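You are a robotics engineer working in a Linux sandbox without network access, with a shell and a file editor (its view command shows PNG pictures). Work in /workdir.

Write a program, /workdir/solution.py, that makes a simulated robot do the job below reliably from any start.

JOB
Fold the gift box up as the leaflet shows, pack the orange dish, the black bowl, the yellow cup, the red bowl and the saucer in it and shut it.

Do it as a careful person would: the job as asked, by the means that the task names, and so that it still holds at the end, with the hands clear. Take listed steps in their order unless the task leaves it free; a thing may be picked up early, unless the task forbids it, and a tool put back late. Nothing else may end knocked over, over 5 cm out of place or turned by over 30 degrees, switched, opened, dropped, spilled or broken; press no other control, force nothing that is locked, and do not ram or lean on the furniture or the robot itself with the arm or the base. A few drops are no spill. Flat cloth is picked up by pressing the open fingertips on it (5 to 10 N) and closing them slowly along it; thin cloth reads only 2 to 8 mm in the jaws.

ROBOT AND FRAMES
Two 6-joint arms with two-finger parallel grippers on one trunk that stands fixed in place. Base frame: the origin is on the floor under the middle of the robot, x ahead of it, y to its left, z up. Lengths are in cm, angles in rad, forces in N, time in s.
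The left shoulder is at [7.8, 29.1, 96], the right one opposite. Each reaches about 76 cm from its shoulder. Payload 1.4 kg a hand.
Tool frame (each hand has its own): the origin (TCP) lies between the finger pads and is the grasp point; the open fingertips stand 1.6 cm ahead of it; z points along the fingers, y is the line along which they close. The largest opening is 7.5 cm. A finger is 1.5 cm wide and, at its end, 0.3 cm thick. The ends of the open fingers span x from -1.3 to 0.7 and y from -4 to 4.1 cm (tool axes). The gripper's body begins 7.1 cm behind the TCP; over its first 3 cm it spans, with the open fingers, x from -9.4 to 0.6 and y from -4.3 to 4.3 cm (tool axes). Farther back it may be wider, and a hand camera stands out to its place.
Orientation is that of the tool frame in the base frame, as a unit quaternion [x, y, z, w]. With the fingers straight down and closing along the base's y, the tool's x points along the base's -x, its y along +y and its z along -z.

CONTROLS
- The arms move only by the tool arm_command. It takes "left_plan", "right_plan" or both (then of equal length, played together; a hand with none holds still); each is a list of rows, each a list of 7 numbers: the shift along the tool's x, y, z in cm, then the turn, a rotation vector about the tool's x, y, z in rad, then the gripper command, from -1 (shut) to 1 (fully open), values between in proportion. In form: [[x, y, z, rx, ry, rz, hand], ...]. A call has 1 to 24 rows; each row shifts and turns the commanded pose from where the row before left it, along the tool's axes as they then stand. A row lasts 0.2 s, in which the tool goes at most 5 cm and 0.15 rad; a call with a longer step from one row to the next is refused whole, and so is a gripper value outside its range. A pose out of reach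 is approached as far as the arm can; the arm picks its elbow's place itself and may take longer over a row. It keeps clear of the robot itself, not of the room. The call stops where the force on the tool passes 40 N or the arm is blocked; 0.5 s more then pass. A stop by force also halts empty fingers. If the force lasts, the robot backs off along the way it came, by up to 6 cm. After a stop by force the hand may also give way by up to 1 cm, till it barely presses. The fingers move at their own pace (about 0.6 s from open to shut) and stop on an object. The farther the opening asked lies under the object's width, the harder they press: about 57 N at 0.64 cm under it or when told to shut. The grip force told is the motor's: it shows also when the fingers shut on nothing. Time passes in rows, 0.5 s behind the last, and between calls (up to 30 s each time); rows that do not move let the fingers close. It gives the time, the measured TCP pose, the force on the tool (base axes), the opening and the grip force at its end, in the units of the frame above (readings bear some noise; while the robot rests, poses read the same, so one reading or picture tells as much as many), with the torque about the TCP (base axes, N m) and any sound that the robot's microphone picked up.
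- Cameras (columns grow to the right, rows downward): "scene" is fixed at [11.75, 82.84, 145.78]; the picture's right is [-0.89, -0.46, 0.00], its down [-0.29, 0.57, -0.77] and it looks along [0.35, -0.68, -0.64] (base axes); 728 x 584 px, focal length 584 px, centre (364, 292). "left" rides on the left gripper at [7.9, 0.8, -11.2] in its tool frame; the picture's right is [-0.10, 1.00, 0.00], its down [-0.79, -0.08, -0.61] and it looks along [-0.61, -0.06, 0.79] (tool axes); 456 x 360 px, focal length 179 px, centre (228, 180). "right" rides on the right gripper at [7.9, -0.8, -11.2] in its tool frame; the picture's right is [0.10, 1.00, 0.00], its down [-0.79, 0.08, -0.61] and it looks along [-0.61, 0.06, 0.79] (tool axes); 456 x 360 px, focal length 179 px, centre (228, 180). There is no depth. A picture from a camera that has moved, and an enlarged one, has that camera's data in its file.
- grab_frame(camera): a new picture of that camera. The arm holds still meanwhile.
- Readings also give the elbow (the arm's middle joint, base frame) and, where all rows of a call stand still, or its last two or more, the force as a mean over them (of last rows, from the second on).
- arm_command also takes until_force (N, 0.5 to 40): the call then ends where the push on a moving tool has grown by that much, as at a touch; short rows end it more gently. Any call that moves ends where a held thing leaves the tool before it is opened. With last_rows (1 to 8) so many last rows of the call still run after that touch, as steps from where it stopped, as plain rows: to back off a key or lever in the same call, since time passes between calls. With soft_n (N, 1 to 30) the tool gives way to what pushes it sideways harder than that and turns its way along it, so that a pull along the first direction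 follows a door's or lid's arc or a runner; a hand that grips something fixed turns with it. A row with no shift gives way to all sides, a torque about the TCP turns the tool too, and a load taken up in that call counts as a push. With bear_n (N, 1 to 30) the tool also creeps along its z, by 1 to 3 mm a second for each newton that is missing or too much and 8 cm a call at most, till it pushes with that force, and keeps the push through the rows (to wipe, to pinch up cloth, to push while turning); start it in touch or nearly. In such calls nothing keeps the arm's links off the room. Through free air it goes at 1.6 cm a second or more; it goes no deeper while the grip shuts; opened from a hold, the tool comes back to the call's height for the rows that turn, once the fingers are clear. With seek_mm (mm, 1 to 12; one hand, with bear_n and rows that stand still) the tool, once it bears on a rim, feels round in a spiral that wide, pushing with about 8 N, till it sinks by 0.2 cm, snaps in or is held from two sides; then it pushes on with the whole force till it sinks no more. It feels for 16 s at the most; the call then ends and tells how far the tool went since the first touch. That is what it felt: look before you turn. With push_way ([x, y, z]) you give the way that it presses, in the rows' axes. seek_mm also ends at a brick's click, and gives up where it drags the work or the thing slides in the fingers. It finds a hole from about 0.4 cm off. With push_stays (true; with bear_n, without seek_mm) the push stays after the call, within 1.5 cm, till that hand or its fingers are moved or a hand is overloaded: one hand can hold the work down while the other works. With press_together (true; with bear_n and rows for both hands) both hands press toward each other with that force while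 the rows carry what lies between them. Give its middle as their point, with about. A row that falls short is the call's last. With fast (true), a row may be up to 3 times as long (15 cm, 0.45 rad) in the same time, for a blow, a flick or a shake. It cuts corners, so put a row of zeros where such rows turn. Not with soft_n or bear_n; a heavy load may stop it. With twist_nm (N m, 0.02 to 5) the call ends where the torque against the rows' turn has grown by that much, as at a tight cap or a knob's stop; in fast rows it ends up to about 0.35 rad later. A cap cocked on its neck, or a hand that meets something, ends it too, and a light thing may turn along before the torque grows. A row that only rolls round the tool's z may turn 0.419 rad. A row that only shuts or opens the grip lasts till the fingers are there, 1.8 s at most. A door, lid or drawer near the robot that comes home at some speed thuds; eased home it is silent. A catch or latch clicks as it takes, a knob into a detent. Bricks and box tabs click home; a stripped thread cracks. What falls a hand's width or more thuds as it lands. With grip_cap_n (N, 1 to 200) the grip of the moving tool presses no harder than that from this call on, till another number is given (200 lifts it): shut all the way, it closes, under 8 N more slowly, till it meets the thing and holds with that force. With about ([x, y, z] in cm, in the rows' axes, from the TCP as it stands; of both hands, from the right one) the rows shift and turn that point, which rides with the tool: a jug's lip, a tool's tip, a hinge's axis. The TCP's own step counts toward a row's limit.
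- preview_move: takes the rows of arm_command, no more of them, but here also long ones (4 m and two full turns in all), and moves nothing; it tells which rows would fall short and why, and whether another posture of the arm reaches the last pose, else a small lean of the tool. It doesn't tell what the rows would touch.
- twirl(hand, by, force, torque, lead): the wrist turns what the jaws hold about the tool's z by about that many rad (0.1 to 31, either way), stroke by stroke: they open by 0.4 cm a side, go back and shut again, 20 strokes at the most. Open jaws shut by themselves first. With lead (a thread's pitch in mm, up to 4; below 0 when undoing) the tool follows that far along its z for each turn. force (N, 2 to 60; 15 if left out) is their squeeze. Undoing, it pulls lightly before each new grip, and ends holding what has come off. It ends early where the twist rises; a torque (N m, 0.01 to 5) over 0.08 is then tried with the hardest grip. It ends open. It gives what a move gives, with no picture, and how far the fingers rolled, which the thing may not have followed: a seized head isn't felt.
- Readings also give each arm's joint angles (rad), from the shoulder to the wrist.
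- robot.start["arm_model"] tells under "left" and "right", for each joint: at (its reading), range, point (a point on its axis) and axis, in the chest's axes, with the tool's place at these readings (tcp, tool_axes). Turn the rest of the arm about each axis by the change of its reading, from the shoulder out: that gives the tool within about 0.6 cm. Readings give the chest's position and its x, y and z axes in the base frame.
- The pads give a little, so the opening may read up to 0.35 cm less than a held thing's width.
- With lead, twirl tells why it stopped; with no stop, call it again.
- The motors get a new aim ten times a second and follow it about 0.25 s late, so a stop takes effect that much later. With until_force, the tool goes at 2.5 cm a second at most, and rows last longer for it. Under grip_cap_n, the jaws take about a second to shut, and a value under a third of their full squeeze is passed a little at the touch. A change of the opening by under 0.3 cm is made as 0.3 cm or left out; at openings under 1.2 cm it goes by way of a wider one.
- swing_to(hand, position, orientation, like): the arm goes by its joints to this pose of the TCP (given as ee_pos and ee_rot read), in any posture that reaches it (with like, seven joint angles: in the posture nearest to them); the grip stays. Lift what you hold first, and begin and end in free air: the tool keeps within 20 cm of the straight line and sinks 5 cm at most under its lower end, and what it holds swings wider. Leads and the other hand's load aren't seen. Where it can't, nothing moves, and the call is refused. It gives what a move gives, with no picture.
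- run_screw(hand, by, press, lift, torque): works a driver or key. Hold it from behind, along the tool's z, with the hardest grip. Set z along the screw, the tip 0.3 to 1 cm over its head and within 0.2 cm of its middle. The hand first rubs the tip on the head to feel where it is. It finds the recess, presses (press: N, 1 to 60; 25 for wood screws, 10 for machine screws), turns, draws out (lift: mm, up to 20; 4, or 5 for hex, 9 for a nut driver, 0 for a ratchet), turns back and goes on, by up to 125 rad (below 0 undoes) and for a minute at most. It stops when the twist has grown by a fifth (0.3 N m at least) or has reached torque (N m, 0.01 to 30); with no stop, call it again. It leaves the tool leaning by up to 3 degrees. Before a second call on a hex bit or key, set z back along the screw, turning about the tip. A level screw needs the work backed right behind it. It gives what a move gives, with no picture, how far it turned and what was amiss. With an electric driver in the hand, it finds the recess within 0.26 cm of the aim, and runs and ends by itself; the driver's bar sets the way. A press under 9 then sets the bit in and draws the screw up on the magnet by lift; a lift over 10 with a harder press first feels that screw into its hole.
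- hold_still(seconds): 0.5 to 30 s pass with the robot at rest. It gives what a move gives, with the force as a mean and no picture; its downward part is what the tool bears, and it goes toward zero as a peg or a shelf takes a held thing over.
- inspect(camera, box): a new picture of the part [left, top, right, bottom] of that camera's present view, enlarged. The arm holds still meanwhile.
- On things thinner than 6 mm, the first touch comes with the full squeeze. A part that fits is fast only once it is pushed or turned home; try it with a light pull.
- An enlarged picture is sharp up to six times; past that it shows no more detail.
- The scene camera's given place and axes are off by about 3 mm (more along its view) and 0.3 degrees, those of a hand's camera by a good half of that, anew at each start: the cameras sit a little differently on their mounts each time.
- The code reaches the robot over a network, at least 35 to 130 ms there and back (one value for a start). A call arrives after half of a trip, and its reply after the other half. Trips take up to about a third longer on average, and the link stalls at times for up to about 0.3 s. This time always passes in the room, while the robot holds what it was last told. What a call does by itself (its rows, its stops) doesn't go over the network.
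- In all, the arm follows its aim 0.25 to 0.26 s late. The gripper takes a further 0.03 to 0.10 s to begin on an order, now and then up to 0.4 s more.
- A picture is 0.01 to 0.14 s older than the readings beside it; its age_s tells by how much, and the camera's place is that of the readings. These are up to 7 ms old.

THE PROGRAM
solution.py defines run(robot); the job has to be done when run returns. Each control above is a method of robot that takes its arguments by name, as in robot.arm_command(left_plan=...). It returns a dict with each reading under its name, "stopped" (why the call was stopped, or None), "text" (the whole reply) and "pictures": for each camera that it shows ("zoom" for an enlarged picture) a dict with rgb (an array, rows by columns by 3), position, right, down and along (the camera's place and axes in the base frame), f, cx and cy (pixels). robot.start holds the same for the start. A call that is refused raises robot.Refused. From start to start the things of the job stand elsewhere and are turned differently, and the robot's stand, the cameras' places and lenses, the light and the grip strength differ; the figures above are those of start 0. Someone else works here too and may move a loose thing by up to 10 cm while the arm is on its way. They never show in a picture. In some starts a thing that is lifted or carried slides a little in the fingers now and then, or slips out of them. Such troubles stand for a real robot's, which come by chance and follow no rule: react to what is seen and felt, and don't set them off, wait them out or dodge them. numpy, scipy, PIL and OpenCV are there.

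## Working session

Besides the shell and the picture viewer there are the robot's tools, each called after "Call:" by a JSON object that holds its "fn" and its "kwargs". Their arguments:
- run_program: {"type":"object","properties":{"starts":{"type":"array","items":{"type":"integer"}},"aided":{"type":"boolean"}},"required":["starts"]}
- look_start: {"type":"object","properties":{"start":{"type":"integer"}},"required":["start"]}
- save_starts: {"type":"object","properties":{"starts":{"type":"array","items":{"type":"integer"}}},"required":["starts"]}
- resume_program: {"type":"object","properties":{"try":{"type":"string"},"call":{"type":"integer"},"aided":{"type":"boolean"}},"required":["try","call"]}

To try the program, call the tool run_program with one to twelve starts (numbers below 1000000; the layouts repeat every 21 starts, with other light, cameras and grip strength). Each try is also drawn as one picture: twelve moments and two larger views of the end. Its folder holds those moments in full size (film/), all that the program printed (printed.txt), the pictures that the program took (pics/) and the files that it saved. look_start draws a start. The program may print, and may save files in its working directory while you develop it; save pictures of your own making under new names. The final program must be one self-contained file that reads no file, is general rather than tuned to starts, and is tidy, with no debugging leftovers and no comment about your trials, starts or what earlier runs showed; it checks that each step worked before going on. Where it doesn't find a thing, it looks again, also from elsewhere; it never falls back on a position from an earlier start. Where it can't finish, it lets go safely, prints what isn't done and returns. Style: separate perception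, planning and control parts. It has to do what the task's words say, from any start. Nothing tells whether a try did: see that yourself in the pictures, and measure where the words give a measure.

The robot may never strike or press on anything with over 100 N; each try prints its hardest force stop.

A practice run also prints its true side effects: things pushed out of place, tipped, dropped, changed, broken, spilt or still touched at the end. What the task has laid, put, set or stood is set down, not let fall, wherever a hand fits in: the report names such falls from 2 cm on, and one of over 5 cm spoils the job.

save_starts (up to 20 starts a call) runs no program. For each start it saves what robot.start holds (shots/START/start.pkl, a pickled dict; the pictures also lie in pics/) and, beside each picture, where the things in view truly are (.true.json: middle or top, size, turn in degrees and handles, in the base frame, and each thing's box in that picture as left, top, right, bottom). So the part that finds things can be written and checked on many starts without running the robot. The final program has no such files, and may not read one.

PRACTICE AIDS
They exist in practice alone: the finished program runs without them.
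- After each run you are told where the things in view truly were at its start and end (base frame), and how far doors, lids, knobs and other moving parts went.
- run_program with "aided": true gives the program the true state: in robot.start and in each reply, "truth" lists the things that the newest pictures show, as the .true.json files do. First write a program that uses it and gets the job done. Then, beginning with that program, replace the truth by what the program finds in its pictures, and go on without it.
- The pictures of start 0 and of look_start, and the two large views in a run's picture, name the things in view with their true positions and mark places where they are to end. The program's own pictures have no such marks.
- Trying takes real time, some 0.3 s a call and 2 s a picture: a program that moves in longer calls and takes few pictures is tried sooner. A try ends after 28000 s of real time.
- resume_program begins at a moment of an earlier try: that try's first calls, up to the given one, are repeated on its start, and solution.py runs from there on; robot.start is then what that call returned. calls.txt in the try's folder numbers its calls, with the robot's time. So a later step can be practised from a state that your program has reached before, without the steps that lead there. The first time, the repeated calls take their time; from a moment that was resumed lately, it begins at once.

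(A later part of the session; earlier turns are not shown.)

```bash
cd /workdir; ls; wc -l src/*; cat tmp/sw.py; python3 tmp/sw.py 080
```

```text
__pycache__
dev
pics
runs
shots
solution.py
src
src_bak3
src_bak4
src_bak5
src_bak6
start0
tmp
    86 src/a_head.py
   375 src/b_models.py
   513 src/c_see.py
   153 src/c_see2.py
   875 src/d_plan.py
   388 src/d_plan2.py
   238 src/e_control.py
   709 src/f_job.py
  3337 total
import re,glob,sys
f=lambda s:[float(x) for x in s.split()]
rows=[]
for d in sorted(glob.glob(f'runs/{sys.argv[1]}_*')):
    for t in open(d+'/detail.txt').read().split('## ')[1:]:
        h=t.split('\n')[0].split()
        if h[1]!='Swing': continue
        L=[l for l in t.split('\n') if re.match(r'\s+\d+ '+h[3][0]+' at',l)]
        res=re.findall(r'\n\d+ Swing .*?\b'+h[2]+r' (\d+)\S*?/(\d+)',t.split('\n',1)[1].replace('Swing '+h[2],'Swing x'))
        if not res or len(L)<2: continue
        m=re.search(r'at \[(.*?)\] goal \[(.*?)\] drot \[(.*?)\] F \[(.*?)\] o (\S+) (\S+)',L[-2]); a,g,dr,F=map(f,m.groups()[:4])
        rows.append((int(res[0][1]),f"{res[0][0]} s{d.split('start')[1]} {h[2]} {h[3]} e{[round(x-y,1) for x,y in zip(a,g)]} dr{[int(x) for x in dr]} F{[int(x) for x in F]} o{m[5]}/{float(m[6]):.0f}".replace(', ',',')))
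for r in sorted(rows): print(*r)
71 70 s29 nbe r(-0.7,-1.0,-1.7) e[3.5,0.8,1.0] dr[2,-7,-3] F[-1,0,0] o0.21/50
77 77 s32 nbe r(-0.7,-1.0,-1.7) e[2.8,0.5,0.6] dr[1,-6,-2] F[-1,0,0] o0.2/54
79 88 s32 fbe l(0.7,-1.0,1.2) e[-2.6,-0.1,0.0] dr[0,2,0] F[0,0,0] o0.2/54
81 79 s29 nbe l(-0.7,-1.0,-1.6) e[1.9,0.4,0.0] dr[1,-4,0] F[0,-1,1] o0.18/50
82 86 s20 fbe l(0.7,-1.0,1.2) e[-4.8,-1.2,-0.6] dr[-2,4,-3] F[3,2,-5] o0.22/52
82 90 s27 ffe r(-0.7,1.0,-1.2) e[-2.2,-0.1,-0.2] dr[0,5,0] F[1,-1,-3] o0.21/52
83 90 s38 ffe r(-0.7,1.0,-1.2) e[-2.1,0.8,-0.1] dr[0,4,1] F[1,-1,-5] o0.19/55
84 83 s29 fbe l(0.7,-1.0,1.2) e[-2.3,-1.9,0.0] dr[-1,4,-3] F[1,2,-3] o0.2/49
84 90 s35 ffe r(-0.7,1.0,-1.4) e[-3.6,2.3,-0.2] dr[2,6,4] F[2,-4,4] o0.2/52
84 93 s24 ffe r(-0.7,1.0,-1.2) e[-4.9,2.4,-0.3] dr[3,6,3] F[3,-3,-9] o0.19/55
85 81 s19 ffe r(-0.7,1.0,-1.2) e[-3.1,2.0,-0.3] dr[1,5,3] F[1,-3,4] o0.2/53
85 83 s32 nfe r(0.7,1.0,1.6) e[0.4,0.0,0.2] dr[0,-1,-1] F[2,0,0] o0.2/54
85 84 s24 fbe l(0.7,-1.0,1.2) e[-1.9,-1.0,0.1] dr[0,3,-2] F[0,1,1] o0.19/54
85 84 s31 nbe l(-0.7,-1.0,-1.6) e[0.1,0.2,0.0] dr[0,0,1] F[2,0,2] o0.2/56
85 85 s20 nfe r(0.7,1.0,1.4) e[0.2,0.4,-0.1] dr[1,-1,0] F[3,-1,1] o0.2/51
85 85 s31 fbe l(0.7,-1.0,1.2) e[-1.5,-1.8,-0.3] dr[-2,1,-3] F[0,2,1] o0.2/56
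85 85 s39 fbe l(0.7,-1.0,1.2) e[-3.4,-1.1,-0.5] dr[-1,7,-2] F[2,2,-2] o0.22/57
85 86 s26 nbe l(-0.7,-1.0,-1.6) e[0.4,-0.1,0.2] dr[0,-1,0] F[2,0,-1] o0.18/50
85 86 s27 nbe l(-0.7,-1.0,-1.7) e[2.1,0.6,0.4] dr[0,-4,0] F[0,-1,-1] o0.21/52
85 86 s35 fbe l(0.7,-1.0,1.4) e[-2.0,-1.0,-0.1] dr[0,3,-2] F[0,1,2] o0.2/52
85 86 s35 nfe r(0.7,1.0,1.6) e[0.3,0.1,0.4] dr[0,-1,0] F[2,0,0] o0.2/52
85 92 s28 ffe r(-0.7,1.0,-1.2) e[-2.1,1.0,0.0] dr[1,4,2] F[1,-1,-3] o0.18/60
86 84 s38 nbe l(-0.7,-1.0,-1.6) e[1.7,1.1,0.4] dr[0,-1,0] F[1,-1,-4] o0.2/55
86 85 s24 nbe l(-0.7,-1.0,-1.6) e[0.1,0.1,0.0] dr[0,0,1] F[3,0,0] o0.21/55
86 85 s28 fbe l(0.7,-1.0,1.4) e[-3.8,-0.2,0.2] dr[0,7,-1] F[2,1,4] o0.18/60
86 85 s35 nbe l(-0.7,-1.0,-1.6) e[0.2,-0.2,0.1] dr[0,-1,1] F[2,0,1] o0.2/52
86 85 s38 fbe l(0.7,-1.0,1.2) e[-2.4,-1.3,-0.2] dr[-1,5,-2] F[1,2,-6] o0.19/55
86 86 s26 fbe l(0.7,-1.0,1.6) e[-2.0,0.3,-0.1] dr[1,3,0] F[0,0,3] o0.18/50
86 86 s27 fbe l(0.7,-1.0,1.2) e[-2.5,-0.8,0.1] dr[0,5,-2] F[1,1,-8] o0.21/52
86 86 s39 nbe l(-0.7,-1.0,-1.6) e[0.9,-0.4,0.3] dr[-1,-1,1] F[2,1,-4] o0.2/57
86 87 s19 fbe l(0.7,-1.0,1.2) e[-2.2,-0.7,-0.4] dr[-1,4,-1] F[0,1,-1] o0.2/54
86 87 s19 nbe l(-0.7,-1.0,-1.6) e[1.0,0.0,0.0] dr[0,-1,0] F[1,0,-2] o0.2/53
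86 88 s20 nbe l(-0.7,-1.0,-1.6) e[0.2,-0.4,0.1] dr[-1,-1,1] F[3,0,3] o0.21/52
86 92 s20 ffe r(-0.7,1.0,-1.4) e[-1.3,1.1,0.0] dr[1,2,2] F[-1,-2,1] o0.2/52
86 92 s26 ffe r(-0.7,1.0,-1.2) e[-2.0,1.0,-0.3] dr[1,3,2] F[-1,-2,5] o0.18/50
86 92 s29 ffe r(-0.7,1.0,-1.2) e[-0.8,0.3,0.5] dr[0,1,1] F[-1,0,-2] o0.2/50
86 92 s31 ffe r(-0.7,1.0,-1.2) e[-2.2,0.1,-0.1] dr[0,5,1] F[0,0,-2] o0.2/56
86 92 s32 ffe r(-0.7,1.0,-1.2) e[-2.4,-0.3,0.0] dr[-1,4,1] F[0,0,2] o0.2/53
86 93 s39 ffe r(-0.7,1.0,-1.2) e[-2.0,-0.1,0.5] dr[-1,3,1] F[0,0,-4] o0.2/58
87 86 s28 nfe r(0.7,1.0,1.6) e[1.5,-0.6,0.2] dr[-1,-2,1] F[0,1,0] o0.18/60
87 87 s26 nfe r(0.7,1.0,1.4) e[2.6,0.7,0.2] dr[2,-5,0] F[-1,-1,-2] o0.22/50
87 88 s24 nfe r(0.7,1.0,1.6) e[2.9,0.3,0.2] dr[2,-5,0] F[-1,0,0] o0.21/55
87 88 s28 nbe l(-0.7,-1.0,-1.7) e[1.5,-0.7,0.3] dr[-2,-3,0] F[0,1,3] o0.18/59
87 88 s29 nfe r(0.7,1.0,1.6) e[1.6,-0.4,0.8] dr[0,-3,0] F[1,1,-2] o0.2/50
87 89 s27 nfe r(0.7,1.0,1.6) e[2.4,0.7,0.2] dr[1,-4,0] F[0,0,-2] o0.21/52
87 90 s38 nfe r(0.7,1.0,1.6) e[2.1,1.8,0.2] dr[3,-5,0] F[1,-2,-3] o0.22/56
87 90 s39 nfe r(0.7,1.0,1.7) e[3.2,0.6,0.6] dr[1,-6,1] F[-1,0,-1] o0.22/57
87 92 s19 nfe r(0.7,1.0,1.6) e[2.1,1.3,0.3] dr[3,-4,0] F[1,-1,-2] o0.2/53
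87 92 s31 nfe r(0.7,1.0,1.6) e[2.6,-0.8,0.6] dr[-2,-5,1] F[-1,2,-5] o0.2/56
```

```bash
cd /workdir; cat src/f_job.py
```

```text
# ======================================================================================
# Control: moving about and looking
# ======================================================================================

class Motion:
    """Moves that all tasks are made of."""

    def __init__(self, robot):
        self.rig, self.room = Rig(robot), Room()
        self.planner, self.arms, self.belief = Planner(self.room), self.rig.arms, self.rig.belief

    @property
    def box(self):
        return self.belief.box

    def balls(self, hand):
        return arm_balls(hand, self.arms[hand].posture(), self.arms[hand].opening)

    def clearance(self, hand, opening, held=None):
        return self.planner.clearance(hand, opening, self.box, self.balls(OTHER[hand]), held)

    def travel(self, hand, goal, held=None):
        """Takes a hand through free air to a goal; the jaws stay as they are if they hold a dish."""
        route = self.planner.route(hand, self.arms[hand].posture(), nearest_posture(hand, goal.tcp, goal.rot),
                                   self.clearance(hand, goal.opening, held))
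        self.rig.move({hand: [step.but(opening=None if held else goal.opening) for step in route]},
                      16 if held else 22, free=True)

    def rest(self, hand):
        goal = Goal(vec(27, 44 * HANDS[hand], TABLE + 24), DOWN, TIP, FULL_OPENING)
        if np.linalg.norm(self.arms[hand].point() - goal.point) > 5:
            self.travel(hand, goal)

    def lift(self, hand, height, opening=0.0):
        """Takes the load off a hand, opens it slowly and raises it."""
        arm = self.arms[hand]
        goal = unloaded(arm.goal).but(point=arm.point(arm.goal.at))
        path = [goal] + [goal.but(opening=part * opening) for part in (0.5, 0.7, 0.85, 1, 1) if opening]
        self.insist(hand, path + [path[-1].but(height * UP)], 10, free=True)

    def insist(self, hand, path, speed, against=None, **options):
        """Follows a path under load, while a hand that holds the box takes up half of the sideways push.

        Jaws that close round a turning panel may be taken for a lost grip; the path then goes on.
        """
        arm = self.arms[hand]
        for stops in itertools.count():
            goals = {hand: path}
            if against:
                goals[OTHER[hand]] = [against.but(force=against.force - goal.force * vec(0.5, 0.5, 0)) for goal in path]
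            try:
                return self.rig.move(goals, speed, **options)
            except Setback as setback:
                if "left the tool" not in str(setback) or stops == 4:
                    raise
            misses = [np.linalg.norm(arm.point(goal.at) - goal.point) for goal in path]
            path = path[min(int(np.argmin(misses)) + 1, len(path) - 1):]

    def pursue(self, hand, path, ways, offset=NO_FORCE, against=None):
        """Follows a path at an offset, which grows till the tool is at the end along some base axes; returns it."""
        arm, end = self.arms[hand], path[-1]
        for _ in range(3):
            self.insist(hand, [goal.but(offset) for goal in path], 5, against, dwell=1, grip_cap_n=200)
            lag = (end.point - arm.point(end.at)) * ways
            offset, path = np.clip(offset + lag, -3.5, 3.5), [end]
            if np.linalg.norm(lag) < 0.5:
                break
        return offset

    def land(self, hand, goal):
        """Brings a hand down on a spot, anew if friction in its joints has put it aside, and then loads it."""
        arm, offset = self.arms[hand], np.zeros(3)
        for _ in range(3):
            self.rig.settle(hand, unloaded(goal).but(offset + UP), 0.2, 8)
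            self.insist(hand, [unloaded(goal).but(offset), goal.but(offset, force=0.2 * goal.force, moment=0.2 * goal.moment)],
                        4, dwell=1)
            miss = (arm.point(goal.at) - goal.point) * vec(1, 1, 0)
            if np.linalg.norm(miss) < 0.35:
                break
            offset -= 0.8 * miss
        self.insist(hand, [goal.but(offset)], 4, dwell=1)

    def clench(self, hand, goal):
        """Shuts the jaws with their full squeeze; they may stall where they were in touch before."""
        arm = self.arms[hand]
        for _ in range(3):
            self.insist(hand, [goal.but(opening=0.0)], 4, dwell=4, grip_cap_n=200)
            if arm.squeeze > 35:
                break
            self.insist(hand, [goal.but(opening=arm.opening + 1.4)], 4, dwell=3)

    def wait(self, seconds):
        self.rig.call("hold_still", seconds=seconds)

    def let_go_of_all(self):
        """Frees both hands from whatever they touch, the less loaded one first."""
        for arm in sorted(self.arms.values(), key=lambda arm: arm.goal.force[2], reverse=True):
            for back, up in ((4, 4), (0, 6), (2, 0)):
                here = Goal(arm.point(), arm.pose()[1])
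                if here.point[2] > TABLE + 22:
                    break
                try:
                    openings = np.minimum(arm.opening + vec(0.2, 0.5, 0.8, 1.2, 1.6), FULL_OPENING)
                    path = [here] + [here.but(opening=opening) for opening in openings] + [here.backed(back)]
                    self.insist(arm.hand, path + [path[-1].but(up * UP)], 6, free=True)
                    break
                except Setback as setback:
                    print(f"backing off: {setback}")


class Looking(Motion):
    """Keeps the beliefs about the box, the room and the dishes up to date."""

    SIGHTS = [(48, -38), (48, 38), (30, -25), (30, 25), (64, -25), (64, 25), (35, -52), (35, 52), (45, -5), (45, 5)]

    def picture(self, camera):
        return self.rig.scene_close_up(self.box.point((0, 6, 0)), 30) if camera == "scene" else self.rig.view(camera)

    def look(self, hand, guesses=()):
        """Takes pictures until one shows the box, with the hand's own camera first; returns those taken, if one did."""
        views = []
        for camera in (hand, "scene", OTHER[hand]):
            views.append(self.picture(camera))
            if self.belief.update(views[-1], guesses):
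                return views
        for view in views:
            if self.belief.find_again(view):
                self.belief.update(self.picture(hand))
                return views
        return None

    def go_to_see(self, hand, target, bearing=0.0):
        """Takes a hand to where its camera sees a point; returns whether there is such a place."""
        self.rest(OTHER[hand])
        goal = self.planner.lookout(hand, target, bearing, self.clearance(hand, FULL_OPENING))
        if goal:
            self.travel(hand, goal)
        return goal is not None

    def review(self, hand, names, guesses=()):
        """Looks, from elsewhere if need be, until the box's place and some of its creases are known."""
        def known():
            return seen and not set(names) & (set(self.belief.unsure()) | self.belief.unseen)

        def open_guesses():
            return guesses if self.belief.unseen else ()

        self.belief.unseen = set(names)
        if guesses:
            self.belief.expect_angles(*guesses[0])
        seen = self.look(hand, guesses)
        if seen and not known():
            self.belief.update(self.picture("scene"), open_guesses())
        for hand, bearing in itertools.product((hand, OTHER[hand]), (0, 45 * DEG, -45 * DEG)):
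            if known():
                return
            target = np.mean([self.box.hinge(name)[0] for name in names] + [self.box.point((0, 0, 0))], 0)
            if self.go_to_see(hand, target, bearing):
                seen = self.look(hand, open_guesses()) or seen
        if not seen:
            raise Setback("the box isn't as expected")

    def survey(self):
        """Finds the box, the table and the leaflet, from the first pictures and, where they don't do, from others."""
        views = [self.rig.view(camera, self.rig.robot.start["pictures"][camera]) for camera in ("scene", *HANDS)]
        views = [view for view in views if self.belief.update(view)]
        for hand, aside in itertools.product(HANDS, (8, -8, 0)):
            if len(views) >= 2:
                break
            arm = self.arms[hand]
            self.rig.move({hand: [Goal(vec(28, (22 + aside) * HANDS[hand], TABLE + 27), DOWN, TIP, arm.grip)]}, 15, free=True)
            views += [view for view in map(self.rig.view, ("scene", hand)) if self.belief.update(view)]
        self.room.survey(views, self.box)
        if self.room.outline is None:
            raise Failed("the box isn't to be seen")
        self.room.note(self.room.sightings(views, DISHES), 0.62)

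    def lost_dishes(self):
        return [name for name in DISHES if name not in self.room.dishes and name not in self.belief.contents]

    def seek_dishes(self):
        """Looks in the box and all over the table for the dishes whose places aren't known, less choosy as it goes."""
        sights, best = [self.box.place[:2]] * self.belief.locked + self.SIGHTS, {}
        for count, (bearing, (x, y)) in enumerate(itertools.product((0, 45 * DEG, -45 * DEG), sights)):
            hand = "left" if y > 0 else "right"
            if self.lost_dishes() and self.go_to_see(hand, vec(x, y, TABLE), bearing):
                views = [self.rig.view(hand), self.rig.view("scene")]
                self.belief.update(views[0])
                best = {name: max(sighting, best.get(name, sighting))
                        for name, sighting in self.room.sightings(views, self.lost_dishes()).items()}
                self.room.note(best, max(0.3, 0.75 - 0.04 * count))
        for name in self.lost_dishes():
            raise Failed(f"the {name} isn't to be seen")

    def confirm(self, hand, planned, names=()):
        """Looks once more before the hand sets to work: things may have been moved while it was on its way."""
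        dishes, views = dict(self.room.dishes), self.look(hand)
        if not views:
            raise Setback("the box isn't as expected")
        if (np.linalg.norm((self.box.place - planned.place) * vec(1, 1, 12)) > 2.5
                or any(abs(self.box.fold(name) - planned.fold(name)) > 12 * DEG for name in names)):
            raise Changed("the box isn't as planned")
        near = [name for name in dishes if np.linalg.norm(dishes[name] - self.box.point((0, 6, 0))) < 35]
        self.room.note(self.room.sightings(views[:1], near), 0.68)
        for name in near:
            if np.linalg.norm(self.room.dishes[name] - dishes[name]) > 4:
                raise Changed(f"the {name} isn't where it was")


# ======================================================================================
# Control: folding
# ======================================================================================

class Folding(Looking):
    """One method for each kind of task on the box."""

    def get_ready(self, task, height):
        """Brings the hands into place for a task; returns the working hand and its style."""
        planned, hand, style = self.box, task.way.hand, task.way.style
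        if task.holder:
            holder, above = OTHER[hand], task.holding.ready(task.holding.goals(planned, task.holder.style)[0], 5)
            if not balls_gap(arm_balls(holder, nearest_posture(holder, above.tcp, above.rot)), self.balls(hand)) > 7:
                self.rest(hand)
            self.travel(holder, above)
            self.confirm(holder, planned)
            self.hold(task.holding, task.holder)
        else:
            self.rest(OTHER[hand])
        self.travel(hand, task.ready(task.goals(self.box, style)[0], height))
        self.confirm(hand, planned, {task.name} & set(PANELS))
        return hand, style

    def hold(self, holding, way):
        goal = holding.goals(self.box, way.style)[0]
        self.rig.settle(way.hand, holding.ready(goal, holding.hover), 0.4)
        self.insist(way.hand, [unloaded(goal)] * 3 + [goal], 5, grip_cap_n=200)

    def expect(self, name, angle, spread, slide):
        """A panel has been let go at about an angle, and the box may have slid."""
        self.belief.expect(name, angle, spread)
        self.belief.loosen_place(slide)

    def drag(self, task):
        hand, _ = self.get_ready(task, 5)
        self.hold(task, task.way)
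        holds = {way.hand: (holding, way.style) for holding, way in ((task, task.way), (task.holding, task.holder)) if way}
        boxes = [self.box.placed(*place) for place in path_between(self.box.place, task.path[-1])]
        paths = {}
        for each, (holding, style) in holds.items():
            goals = [holding.goals(box, style)[0] for box in boxes]
            pull = TABLE_FRICTION * holding.press * unit((goals[-1].point - self.arms[each].point()) * vec(1, 1, 0))
            paths[each] = [goal.but(force=goal.force + pull) for goal in goals]
        try:
            self.rig.move(paths, 7, dwell=1)
            misses = {each: (path[-1].point - self.arms[each].point()) * vec(1, 1, 0) for each, path in paths.items()}
            self.rig.move({each: [paths[each][-1].but(miss)] for each, miss in misses.items()}, 7, dwell=1)
        finally:
            self.belief.slid(min(boxes, key=lambda box: np.linalg.norm(
                task.goals(box, task.way.style)[0].point - self.arms[hand].point())).place)
        for each, (holding, _) in holds.items():
            self.lift(each, 8, holding.opening)
        self.review(hand, [])

    def prise(self, task):
        hand, style = self.get_ready(task, 4)
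        arm, crease = self.arms[hand], task.section(self.box, style)
        self.land(hand, task.landing(crease, task.GAP))
        taken, squeezing = task.landing(crease, 0.0), crease.length - 1.2
        self.insist(hand, [taken.but(opening=squeezing)], 4, dwell=6, grip_cap_n=task.squeeze)
        foot = max(0.0, task.FOOT + arm.opening + 0.15 - taken.opening)
        first = crease.pinch(crease.rest, foot, task.press, task.thrust)
        error = (arm.point(first.at) - first.point) * vec(1, 1, 0)

        def rolled(begin, end, step):
            return [crease.pinch(angle, foot, task.press, task.thrust).but(error, opening=squeezing)
                    for angle in (begin, *steps(begin, end, step))]

        angle, peak = crease.rest, crease.rest + crease.roll
        while arm.squeeze > 1.5 and angle < peak:
            begin, angle = angle, min(angle + task.ROLL / 2 + DEG, peak)
            self.insist(hand, rolled(begin, angle, 1.5 * DEG), 4)
        if arm.squeeze > 1.5:
            self.wait(4)
        crease.rest = rest = max(crease.rest, kept_angle(angle))
        path = rolled(angle, rest + 5 * DEG, 4 * DEG)
        path += [path[-1].but(opening=min(arm.opening + gap, FULL_OPENING), force=-8 * UP) for gap in (0.0, 0.4, 0.8, 1.4)]
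        self.insist(hand, path + [unloaded(path[-1]), unloaded(path[-1]).but(4 * UP)], 6)
        self.expect(task.name, 0.8 * rest, 10 * DEG, 0.4)
        self.review(hand, [task.name])

    def bend(self, task):
        hand, style = self.get_ready(task, 4.5)
        crease = task.section(self.box, style)
< truncated lines 296-399 >
...       self.lift(OTHER[hand], 8)
        self.review_front(hand, *task.RESULTS)

    def pinch_again(self, task):
        hand, style = self.get_ready(task, 6)
        self.rig.settle(hand, task.goals(self.box, style)[0], 0.3, 8)
        self.pinch_walls(task, self.box)
        self.review_front(hand, *task.RESULTS)

    def pinch_walls(self, task, box, holder=None):
        """Pinches both walls hard at the floor, then lightly higher up, where the jaws draw the tabs down into their slots."""
        hand, style = task.way.hand, task.way.style
        path = [task.pinch(box, style, *stage) for stage in ((3.0, 1.9, 3), (2.0, 2.15, 4), (1.0, 2.4, 4))]
        self.insist(hand, path, 4, holder, dwell=2, grip_cap_n=200)
        short = np.clip((self.arms[hand].point(path[-1].at) - path[-1].point)[2], 0.0, 1.0)
        self.insist(hand, [path[-1].but(-1.5 * short * UP)], 4, holder, dwell=2)
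        path = [task.pinch(box, style, 1.0 - short, width, 0) for width in (2.0, 1.5, 1.0) for _ in range(3)]
        self.insist(hand, path, 4, holder)
        self.clench(hand, path[-1])
        high = task.pinch(box, style, 2.8, 1.0, 0)
        for squeeze in (8, 12, 18, None):
            path = [self.arms[hand].goal.but(opening=opening) for opening in steps(0.6, 2.2, 0.4)]
            self.insist(hand, path + [unloaded(path[-1]), high.but(opening=2.2)], 5, holder, dwell=1, grip_cap_n=200)
            if self.belief.locked or not squeeze:
                break
            low = task.pinch(box, style, 0.9, 1.0, squeeze + 2).but(opening=0.0)
            self.insist(hand, [high.but(opening=0.0)], 4, holder, dwell=8, grip_cap_n=squeeze)
            self.insist(hand, [high.but(opening=0.0, force=low.force / 2), low], 3, holder, dwell=3)
        self.insist(hand, [high.but(6 * UP, opening=2.6)], 7, holder)

    def seat(self, task):
        hand, style = self.get_ready(task, 4)
        goal = task.goals(self.box, style)[0]
        self.rig.settle(hand, unloaded(goal).but(UP), 0.2)
        self.insist(hand, [goal.but(force=-press * UP) for press in (4, 8, 12, 16, 20, 25) for _ in range(3)], 4)
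        self.lift(hand, 6)
        if self.belief.locked:
            self.belief.expect_angles(task.outcome(self.box), dict.fromkeys(FRONT[1:], 0.5 * DEG))
        self.review_front(hand, *Tuck.RESULTS)

    def review_lid(self, hand, *guesses):
        """Tells which of some shapes, each the back wall's and the lid's angle and their spread, the lid has taken."""
        self.belief.loosen_place(0.4)
        guesses = [(self.box.copy(**dict(zip(LID, vec(*guess[:2]) * DEG))), dict.fromkeys(LID, guess[2] * DEG))
                   for guess in guesses]
        self.review(hand, LID[1:], guesses)

    def lift_lid(self, task):
        hand, style = self.get_ready(task, 6)
        box, first = self.box, self.box.fold("back wall")
        astride = task.goal(box, style, first, 2.4)
        self.rig.move({hand: [astride.backed(4.5)]}, 8, free=True)
        self.rig.settle(hand, astride, 0.3, 8)
        self.insist(hand, [astride.but(opening=1.0), astride.but(opening=0.0)], 5, dwell=4, grip_cap_n=16)
        self.insist(hand, [task.goal(box, style, angle) for angle in steps(first, task.peak, 4 * DEG)], 7)
        self.wait(4)
        rest = 13 * DEG
        box = box.folded("back wall", rest)
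        path = [unloaded(task.goal(box, style, angle)) for angle in steps(task.peak, rest, 5 * DEG)]
        path += [task.goal(box, style, rest, opening) for opening in (0.6, 1.2, 2.4)]
        self.insist(hand, path + [path[-1].backed(6)], 8)
        self.lift(OTHER[hand], 8, task.holding.opening)
        self.belief.loosen("flap", 5 * DEG)
        self.review_lid(hand, (12, 5, 6))

    def sweep(self, task, box, first, last, speed=8):
        self.insist(task.way.hand, [task.goal(box, task.way.style, angle) for angle in steps(first, last, 3 * DEG)], speed)

    def push_lid(self, task):
        hand, style = self.get_ready(task, 5)
        box = self.box
        self.rig.settle(hand, unloaded(task.goals(box, style)[0]), 0.4, 8)
        self.sweep(task, box, task.rest(box), task.peak)
        self.wait(4)
        path = [unloaded(task.goal(box, style, angle)) for angle in steps(task.peak, 44 * DEG, 4 * DEG)]
        self.insist(hand, path + [path[-1].backed(6)], 8)
        self.lift(OTHER[hand], 8, task.holding.opening)
        self.review_lid(hand, (46, 8, 7), (box.fold("back wall") / DEG, box.fold("lid") / DEG, 6))

    def shut(self, task):
        hand, style = self.get_ready(task, 5)
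        box, other, horn = self.box, OTHER[hand], task.holding

        def lean(first, last, slack, press):
            return [horn.leaning(box, task.holder.style, angle, slack, press) for angle in steps(first, last, 6 * DEG)]

        def bear(angle, press):
            """Returns whether the lid has come down to the angle."""
            goal = task.goal(box, style, angle)
            self.insist(hand, [goal.but(force=-press * UP)], 4, dwell=2)
            return self.arms[hand].point()[2] < goal.point[2] + 0.1

        self.rig.settle(hand, unloaded(task.goals(box, style)[0]), 0.4, 8)
        self.sweep(task, box, task.rest(box), task.UPRIGHT)
        self.insist(other, lean(0, 0, 0.35, 0) + lean(0, horn.WIDE, 0.35, 0) + lean(horn.WIDE, horn.WIDE, 0, 3), 5)
        self.sweep(task, box, task.UPRIGHT, task.LANDED, 6)
        bear(task.LANDED, 2)
        self.insist(other, lean(horn.WIDE, horn.STEEP, 0.1, 2), 3, dwell=1)
        for angle in steps(task.LANDED, task.GUIDED, 4.5 * DEG):
            bear(angle, 3)
        guided = any(bear(task.GUIDED, press) for press in (4, 6, 8, 10, 12))
        if not guided:
            self.lift(hand, 15)
        path = lean(horn.STEEP, 45 * DEG, 0.4, 0)
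        self.insist(other, path + [path[-1].backed(2), path[-1].backed(9)], 5)
        if guided:
            for press in (5, 9):
                bear(task.peak, press)
            self.wait(4)
            self.lift(hand, 15)
        self.wait(8)
        self.review_lid(hand, *Shut.RESULTS)

    def press_lid(self, task):
        hand, style = self.get_ready(task, 6)
        goal = task.goals(self.box, style)[0]
        self.insist(hand, [unloaded(goal), goal], 4, dwell=2)
        self.wait(8)
        self.lift(hand, 15)
        self.wait(8)
        self.review_lid(hand, *Shut.RESULTS)


# ======================================================================================
# Control: the dishes
# ======================================================================================

class Packing(Looking):
    GRIP = 20.0

    def spot_dish(self, hand, name, around, half):
        """Where the hand's camera sees a dish on the level of a point near it; None if it doesn't."""
        view = self.rig.view(hand)
        score, centre = self.room.sighting(view, colour_kinds(view), DISHES[name], around, (half, half))
        return vec(*centre) if score > 0.2 + 0.02 * half else None

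    def take(self, task):
        """Grips a dish, after feeling the table beside it; returns the goal at which it does."""
        name, hand, (_, heading, *grip) = task.name, task.taken.hand, task.taken.style
        arm, planned, heading = self.arms[hand], self.room.dishes[name], heading + self.box.yaw
        taking = task.taking(self.box, planned)
        self.rest(OTHER[hand])
        self.travel(hand, taking.goal(planned, heading, *grip).backed(6))
        centre = self.spot_dish(hand, name, planned, 13)
        if centre is None:
            del self.room.dishes[name]
            raise Changed(f"the {name} isn't where it was")
        self.room.dishes[name] = centre
        if np.linalg.norm(centre - planned) > 3:
            raise Changed(f"the {name} isn't where it was")
        goal = taking.goal(centre, heading, *grip)
        self.rig.settle(hand, goal.backed(3), 0.2, 8)
        centre = self.spot_dish(hand, name, centre, 2)
        if centre is None:
            raise Setback(f"the {name} can't be seen from close by")
        goal = taking.goal(centre, heading, *grip)
        touch = goal.but((TABLE - lowest_tip(goal.tcp, goal.rot, goal.opening)) * UP, force=-4 * UP)
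        self.insist(hand, [goal.backed(2), goal, touch], 4, dwell=1)
        centre[2] = lowest_tip(*arm.pose(), arm.opening)
        felt = self.spot_dish(hand, name, centre, 1.5)
        goal = taking.goal(centre if felt is None else felt, heading, *grip)
        self.insist(hand, [goal], 4, dwell=1)
        self.insist(hand, [goal.but(opening=0.0)], 4, dwell=6, grip_cap_n=self.GRIP)
        return goal

    def holds(self, task):
        return task.width - 0.9 < self.arms[task.way.hand].opening < task.width + 0.5

    def set_down(self, hand, goal):
        """Lowers a held dish till it bears on what is under it, and opens the jaws slowly."""
        arm, holding = self.arms[hand], goal.but(opening=None)
        self.rig.settle(hand, holding.but(3 * UP), 0.2, 8)
        self.insist(hand, [holding.but(UP), holding, holding.but(force=-3.5 * UP)], 3, dwell=1)
        down = holding.but(point=arm.point(goal.at), force=-UP)
        path = [down.but(opening=opening) for opening in steps(arm.opening, goal.opening, 0.4) for _ in range(2)]
        self.insist(hand, path, 4, dwell=2)
        self.insist(hand, [unloaded(path[-1]).but(height * UP) for height in (0, 2.5, 7)], 5, free=True)

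    def bring(self, task, taken):
        """Takes a dish from the goal at which it was gripped to the task's spot."""
        hand, name, style = task.way.hand, task.name, task.way.style
        arm = self.arms[hand]

        def check_grip():
            if not self.holds(task):
                raise Setback(f"the {name} isn't in the hand")

        check_grip()
        self.rig.move({hand: [taken.but(7 * UP, opening=None)]}, 8, free=True)
        check_grip()
        self.travel(hand, task.goals(self.box, style)[1], name)
        check_grip()
        if isinstance(task, Pack):
            view = self.rig.view(hand)
            view.hide(arm.point(TIP - UP) + (DISHES[name].points - UP) * 1.3, 0.3)
            if not (self.belief.update(view, (), 0.55) or self.belief.update(self.picture("scene"))):
                raise Setback("the box isn't as expected")
        self.set_down(hand, task.goals(self.box, style)[0])

    def transfer(self, task):
        """Moves a dish, or puts it back if it can't be brought to its spot; then looks where it stands."""
        hand, name, taken = task.way.hand, task.name, self.take(task)
        try:
            self.bring(task, taken)
        except Setback:
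            if self.holds(task) and self.arms[hand].squeeze > 3:
                self.rig.move({hand: [unloaded(self.arms[hand].goal).but(5 * UP, opening=None)]}, 8, free=True)
                self.travel(hand, taken.but(7 * UP), name)
                self.set_down(hand, taken)
            raise
        finally:
            del self.room.dishes[name]
        centre = self.spot_dish(hand, name, self.box.point(task.way.style[0]), 3)
        if centre is not None:
            self.room.dishes[name] = centre

    def count_packed(self):
        """A dish that lies in the box is packed, unless it would hinder the lid and can be taken again."""
        for name, centre in list(self.room.dishes.items()):
            spot, task = self.box.local(centre), Pack(name, self.box)
            if self.belief.locked and np.abs(spot[:2]).max() < 7.5 and (
                    task.gaps(spot[None], self.box)[0] > -0.8 or self.planner.attempts[str(task)] > 3
                    or self.planner.choose_transfer(task, self.box) == math.inf):
                self.belief.contents[name] = vec(*spot[:2], CARD)
                del self.room.dishes[name]


# ======================================================================================
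# The job
# ======================================================================================

class Job(Folding, Packing):
    SKILLS = {Drag: Folding.drag, Slide: Folding.drag, Prise: Folding.prise, Bend: Folding.bend,
              Flatten: Folding.flatten, Swing: Folding.swing, Raise: Folding.raise_front, Break: Folding.break_top,
              Tuck: Folding.tuck, Pinch: Folding.pinch_again, Seat: Folding.seat, Lift: Folding.lift_lid,
              Push: Folding.push_lid, Shut: Folding.shut, Press: Folding.press_lid,
              Park: Packing.transfer, Draw: Packing.transfer, Pack: Packing.transfer}
    SETBACKS = 6

    def __init__(self, robot):
        super().__init__(robot)
        self.doubts = None      # after a setback, the creases that may have changed

    def carry_out(self, task):
        """Makes one attempt at a task."""
        if self.planner.attempts[str(task)] >= task.tries:
            raise Failed(f"no attempt to {task} has worked")
        try:
            self.SKILLS[type(task)](self, task)
        except Changed as change:
            print(f"{task}: {change}")
            self.let_go_of_all()
        except Setback as setback:
            print(f"{task}: {setback}")
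            self.doubts = [name for name in task.touched if not (self.belief.locked and name in FRONT)]
        finally:
            self.planner.note(task)

    def take_stock(self):
        self.let_go_of_all()
        self.belief.loosen_place(1.5)
        for name in self.doubts:
            self.belief.loosen(name, 15 * DEG)
        self.review(min(HANDS, key=lambda hand: np.linalg.norm(self.arms[hand].point() - self.box.point(UP))), self.doubts)
        self.doubts = None

    def step(self):
        """Does the next task; returns whether there was one."""
        if self.doubts is not None:
            self.take_stock()
        self.seek_dishes()
        self.count_packed()
        task = self.planner.plan(self.box)
        if task:
            self.carry_out(task)
        else:
            for hand in HANDS:
                self.rest(hand)
        return task is not None

    def work(self):
        setbacks = 0
        while setbacks < self.SETBACKS:
            try:
                if not self.step():
                    return
                setbacks = 0
            except Setback as setback:
                print(setback)
                setbacks += 1
                self.doubts = list(self.doubts or []) if setbacks < 3 else [
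                    name for name in NAMES[1:] if not (self.belief.locked and name in FRONT)]
        raise Failed("things aren't as expected")

    def give_up(self, reason):
        self.let_go_of_all()
        for hand in HANDS:
            with contextlib.suppress(Setback):
                self.rest(hand)
        left = dict.fromkeys(str(task) for task, _ in self.planner.remaining(self.box))
        print(f"Stopped, as {reason}. Not done: {', '.join(left) or 'clear the hands'}.")


def run(robot):
    job = Job(robot)
    try:
        job.survey()
        job.work()
        print("The box is folded, packed and shut.")
    except (Failed, Setback) as reason:
        job.give_up(reason)
```

```bash
cd /workdir; sed -n 292,402p src/f_job.py
```

```text
    def bend(self, task):
        hand, style = self.get_ready(task, 4.5)
        crease = task.section(self.box, style)
        bite = task.bite(crease)
        self.rig.settle(hand, crease.fork(crease.rest, bite, 0, 0.7, 0.7), speed=8)
        self.insist(hand, [crease.fork(crease.rest, bite, task.PRESS)], 4, dwell=2, grip_cap_n=200)
        self.insist(hand, [crease.fork(angle, bite, task.PRESS) for angle in steps(crease.rest, task.peak, 5 * DEG)], 5)
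        self.wait(5)
        crease.rest = rest = max(crease.rest, kept_angle(task.peak))
        path = [crease.fork(angle, bite, 4) for angle in steps(task.peak, rest, 6 * DEG)]
        path += [crease.fork(rest, bite, 0, gap / 2, gap) for gap in steps(0, 1.6, 0.25)]
        self.insist(hand, path + [path[-1].but((bite + 3) * UP)], 7)
        self.expect(task.name, rest, 10 * DEG, 1.0)
        self.review(hand, [task.name])

    def flatten(self, task):
        hand, style = self.get_ready(task, 5)
        crease = task.section(self.box, style)
        foot = task.foot(crease)
        landing = task.goal(crease, foot, crease.rest, 0.6)
        self.rig.settle(hand, unloaded(landing).but(UP), 0.2, 8)
        self.insist(hand, [unloaded(landing), landing], 4, dwell=1)
        self.insist(hand, task.stroke(crease, foot), 1.5, grip_cap_n=200, dwell=1)
        self.wait(6)
        crease.rest = max(crease.rest, task.kept)
        path = task.stroke(crease, foot)[::-1] + [task.goal(crease, foot, crease.rest, 1.0)]
        self.insist(hand, path + [unloaded(path[-1]), unloaded(path[-1]).backed(5).but(UP)], 6)
        self.expect(task.name, crease.rest, 8 * DEG, 1.2)
        for child in NAMES:
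            if PANELS[child].parent == task.name:
                self.belief.loosen(child, 3 * DEG)
        self.review(hand, [task.name])

    def swing(self, task):
        hand, style = self.get_ready(task, 5)
        box, crease = self.box, task.section(self.box, style)
        self.rig.settle(hand, task.astride(crease, 3.2), 0.3, 8)
        taken, rest = crease.rest + task.AHEAD, max(crease.rest, task.kept)
        path = [task.astride(crease, 1.4), task.turning(box, style, taken).but(opening=0.6)]
        path += [task.turning(box, style, angle) for angle in (taken, *steps(taken, task.peak, 7 * DEG))]
        self.pursue(hand, path, vec(1, 1, 0))
        self.wait(4)
        box = box.folded(task.name, rest)
        path = [task.turning(box, style, angle) for angle in steps(task.peak, rest, 7 * DEG)]
        path += [unloaded(path[-1]).but(opening=opening) for opening in steps(0.3, 2.7, 0.6)]
        self.insist(hand, path + [path[-1].but(6 * UP)], 8)
        self.lift(OTHER[hand], 6)
        self.expect(task.name, rest, 10 * DEG, 0.3)
        self.belief.loosen(PANELS[task.name].parent, 2 * DEG)
        self.review(hand, [task.name])

    def review_front(self, hand, *guesses):
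        """Tells which of some shapes, each three angles and their spread in degrees, the front wall has taken."""
        self.belief.loosen_place(0.4)
        guesses = [(with_front(self.box, *guess[:3]), dict.fromkeys(FRONT, guess[3] * DEG)) for guess in guesses]
        self.review(hand, FRONT[:1], () if self.belief.locked else guesses)

    def raise_front(self, task):
        hand, style = self.get_ready(task, 4)
        holder, box = self.arms[OTHER[hand]].goal, self.box
        self.rig.settle(hand, unloaded(task.goals(box, style)[0]), 0.4, 8)
        first, *_, last = task.angles(box)
        path = [task.goal(box, style, angle) for angle in (first, *steps(first, last, 4 * DEG))]
        self.insist(hand, path, 6, holder, grip_cap_n=200)
        self.wait(4)
        path = [unloaded(task.goal(box, style, angle)) for angle in steps(last, 70 * DEG, 6 * DEG)]
        self.insist(hand, path + [path[-1].backed(6)], 8, holder)
        self.lift(OTHER[hand], 8)
        self.review_front(hand, (50, 5, 22, 6), (*task.rest(box), 6))

    def break_top(self, task):
        hand, style = self.get_ready(task, 9)
        arm, holder, box = self.arms[hand], self.arms[OTHER[hand]].goal, self.box
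        astride, (tilt, front), moment = task.astride(box, style, 2.4), task.stages(box)[0], task.MOMENT
        self.rig.move({hand: [task.ready(astride, 8), task.ready(astride, 4)]}, 8, free=True)
        self.rig.settle(hand, astride.backed(1.5), 0.15, 8)
        self.insist(hand, [astride], 4, dwell=1)
        self.clench(hand, task.goal(box, style, tilt, front, 0.0))
        if arm.opening < 0.1:
            raise Setback("the jaws have missed the inner wall")
        front, at_peak = task.front_at(box, arm.point(arm.goal.at)), 0
        for _ in range(12):
            tilt = min(tilt + 15 * DEG * (front < 45 * DEG), task.TILT)
            aim = max(task.FRONT, front - 15 * DEG)
            self.insist(hand, [task.goal(box, style, tilt, aim, moment)], 5, holder, dwell=1)
            front = task.front_at(box, arm.point(arm.goal.at))
            moment = float(np.clip(moment + 0.8 * (front - aim) / DEG, 15, 90))
            at_peak += tilt == task.TILT
            if at_peak == 3 or front > SQUARE:
                break
        self.wait(5)
        path = [task.astride(task.outcome(box), style, opening) for opening in steps(-0.5, 2.6, 0.5).clip(0)]
        self.insist(hand, path + [path[-1].backed(7)], 7, holder)
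        self.lift(OTHER[hand], 8)
        self.review_front(hand, (32, 54, 12, 6), (45, 4, 22, 6))

    def tuck(self, task):
        hand, style = self.get_ready(task, 5)
        holder, box = self.arms[OTHER[hand]].goal, self.box
        self.rig.settle(hand, unloaded(task.goals(box, style)[0]), 0.4, 8)
        first, offset = task.angles(box)[0], NO_FORCE
        for begin, end in itertools.pairwise([first] + [mark for mark in task.MARKS if mark > first]):
            path = [task.goal(box, style, angle) for angle in (begin, *steps(begin, end, 4 * DEG))]
            offset = self.pursue(hand, path, UP, offset, holder)
        self.insist(hand, [path[-1].but(offset, opening=0.0)], 5, holder, dwell=4)
        self.pinch_walls(task, box, holder)
        self.lift(OTHER[hand], 8)
        self.review_front(hand, *task.RESULTS)

    def pinch_again(self, task):
```

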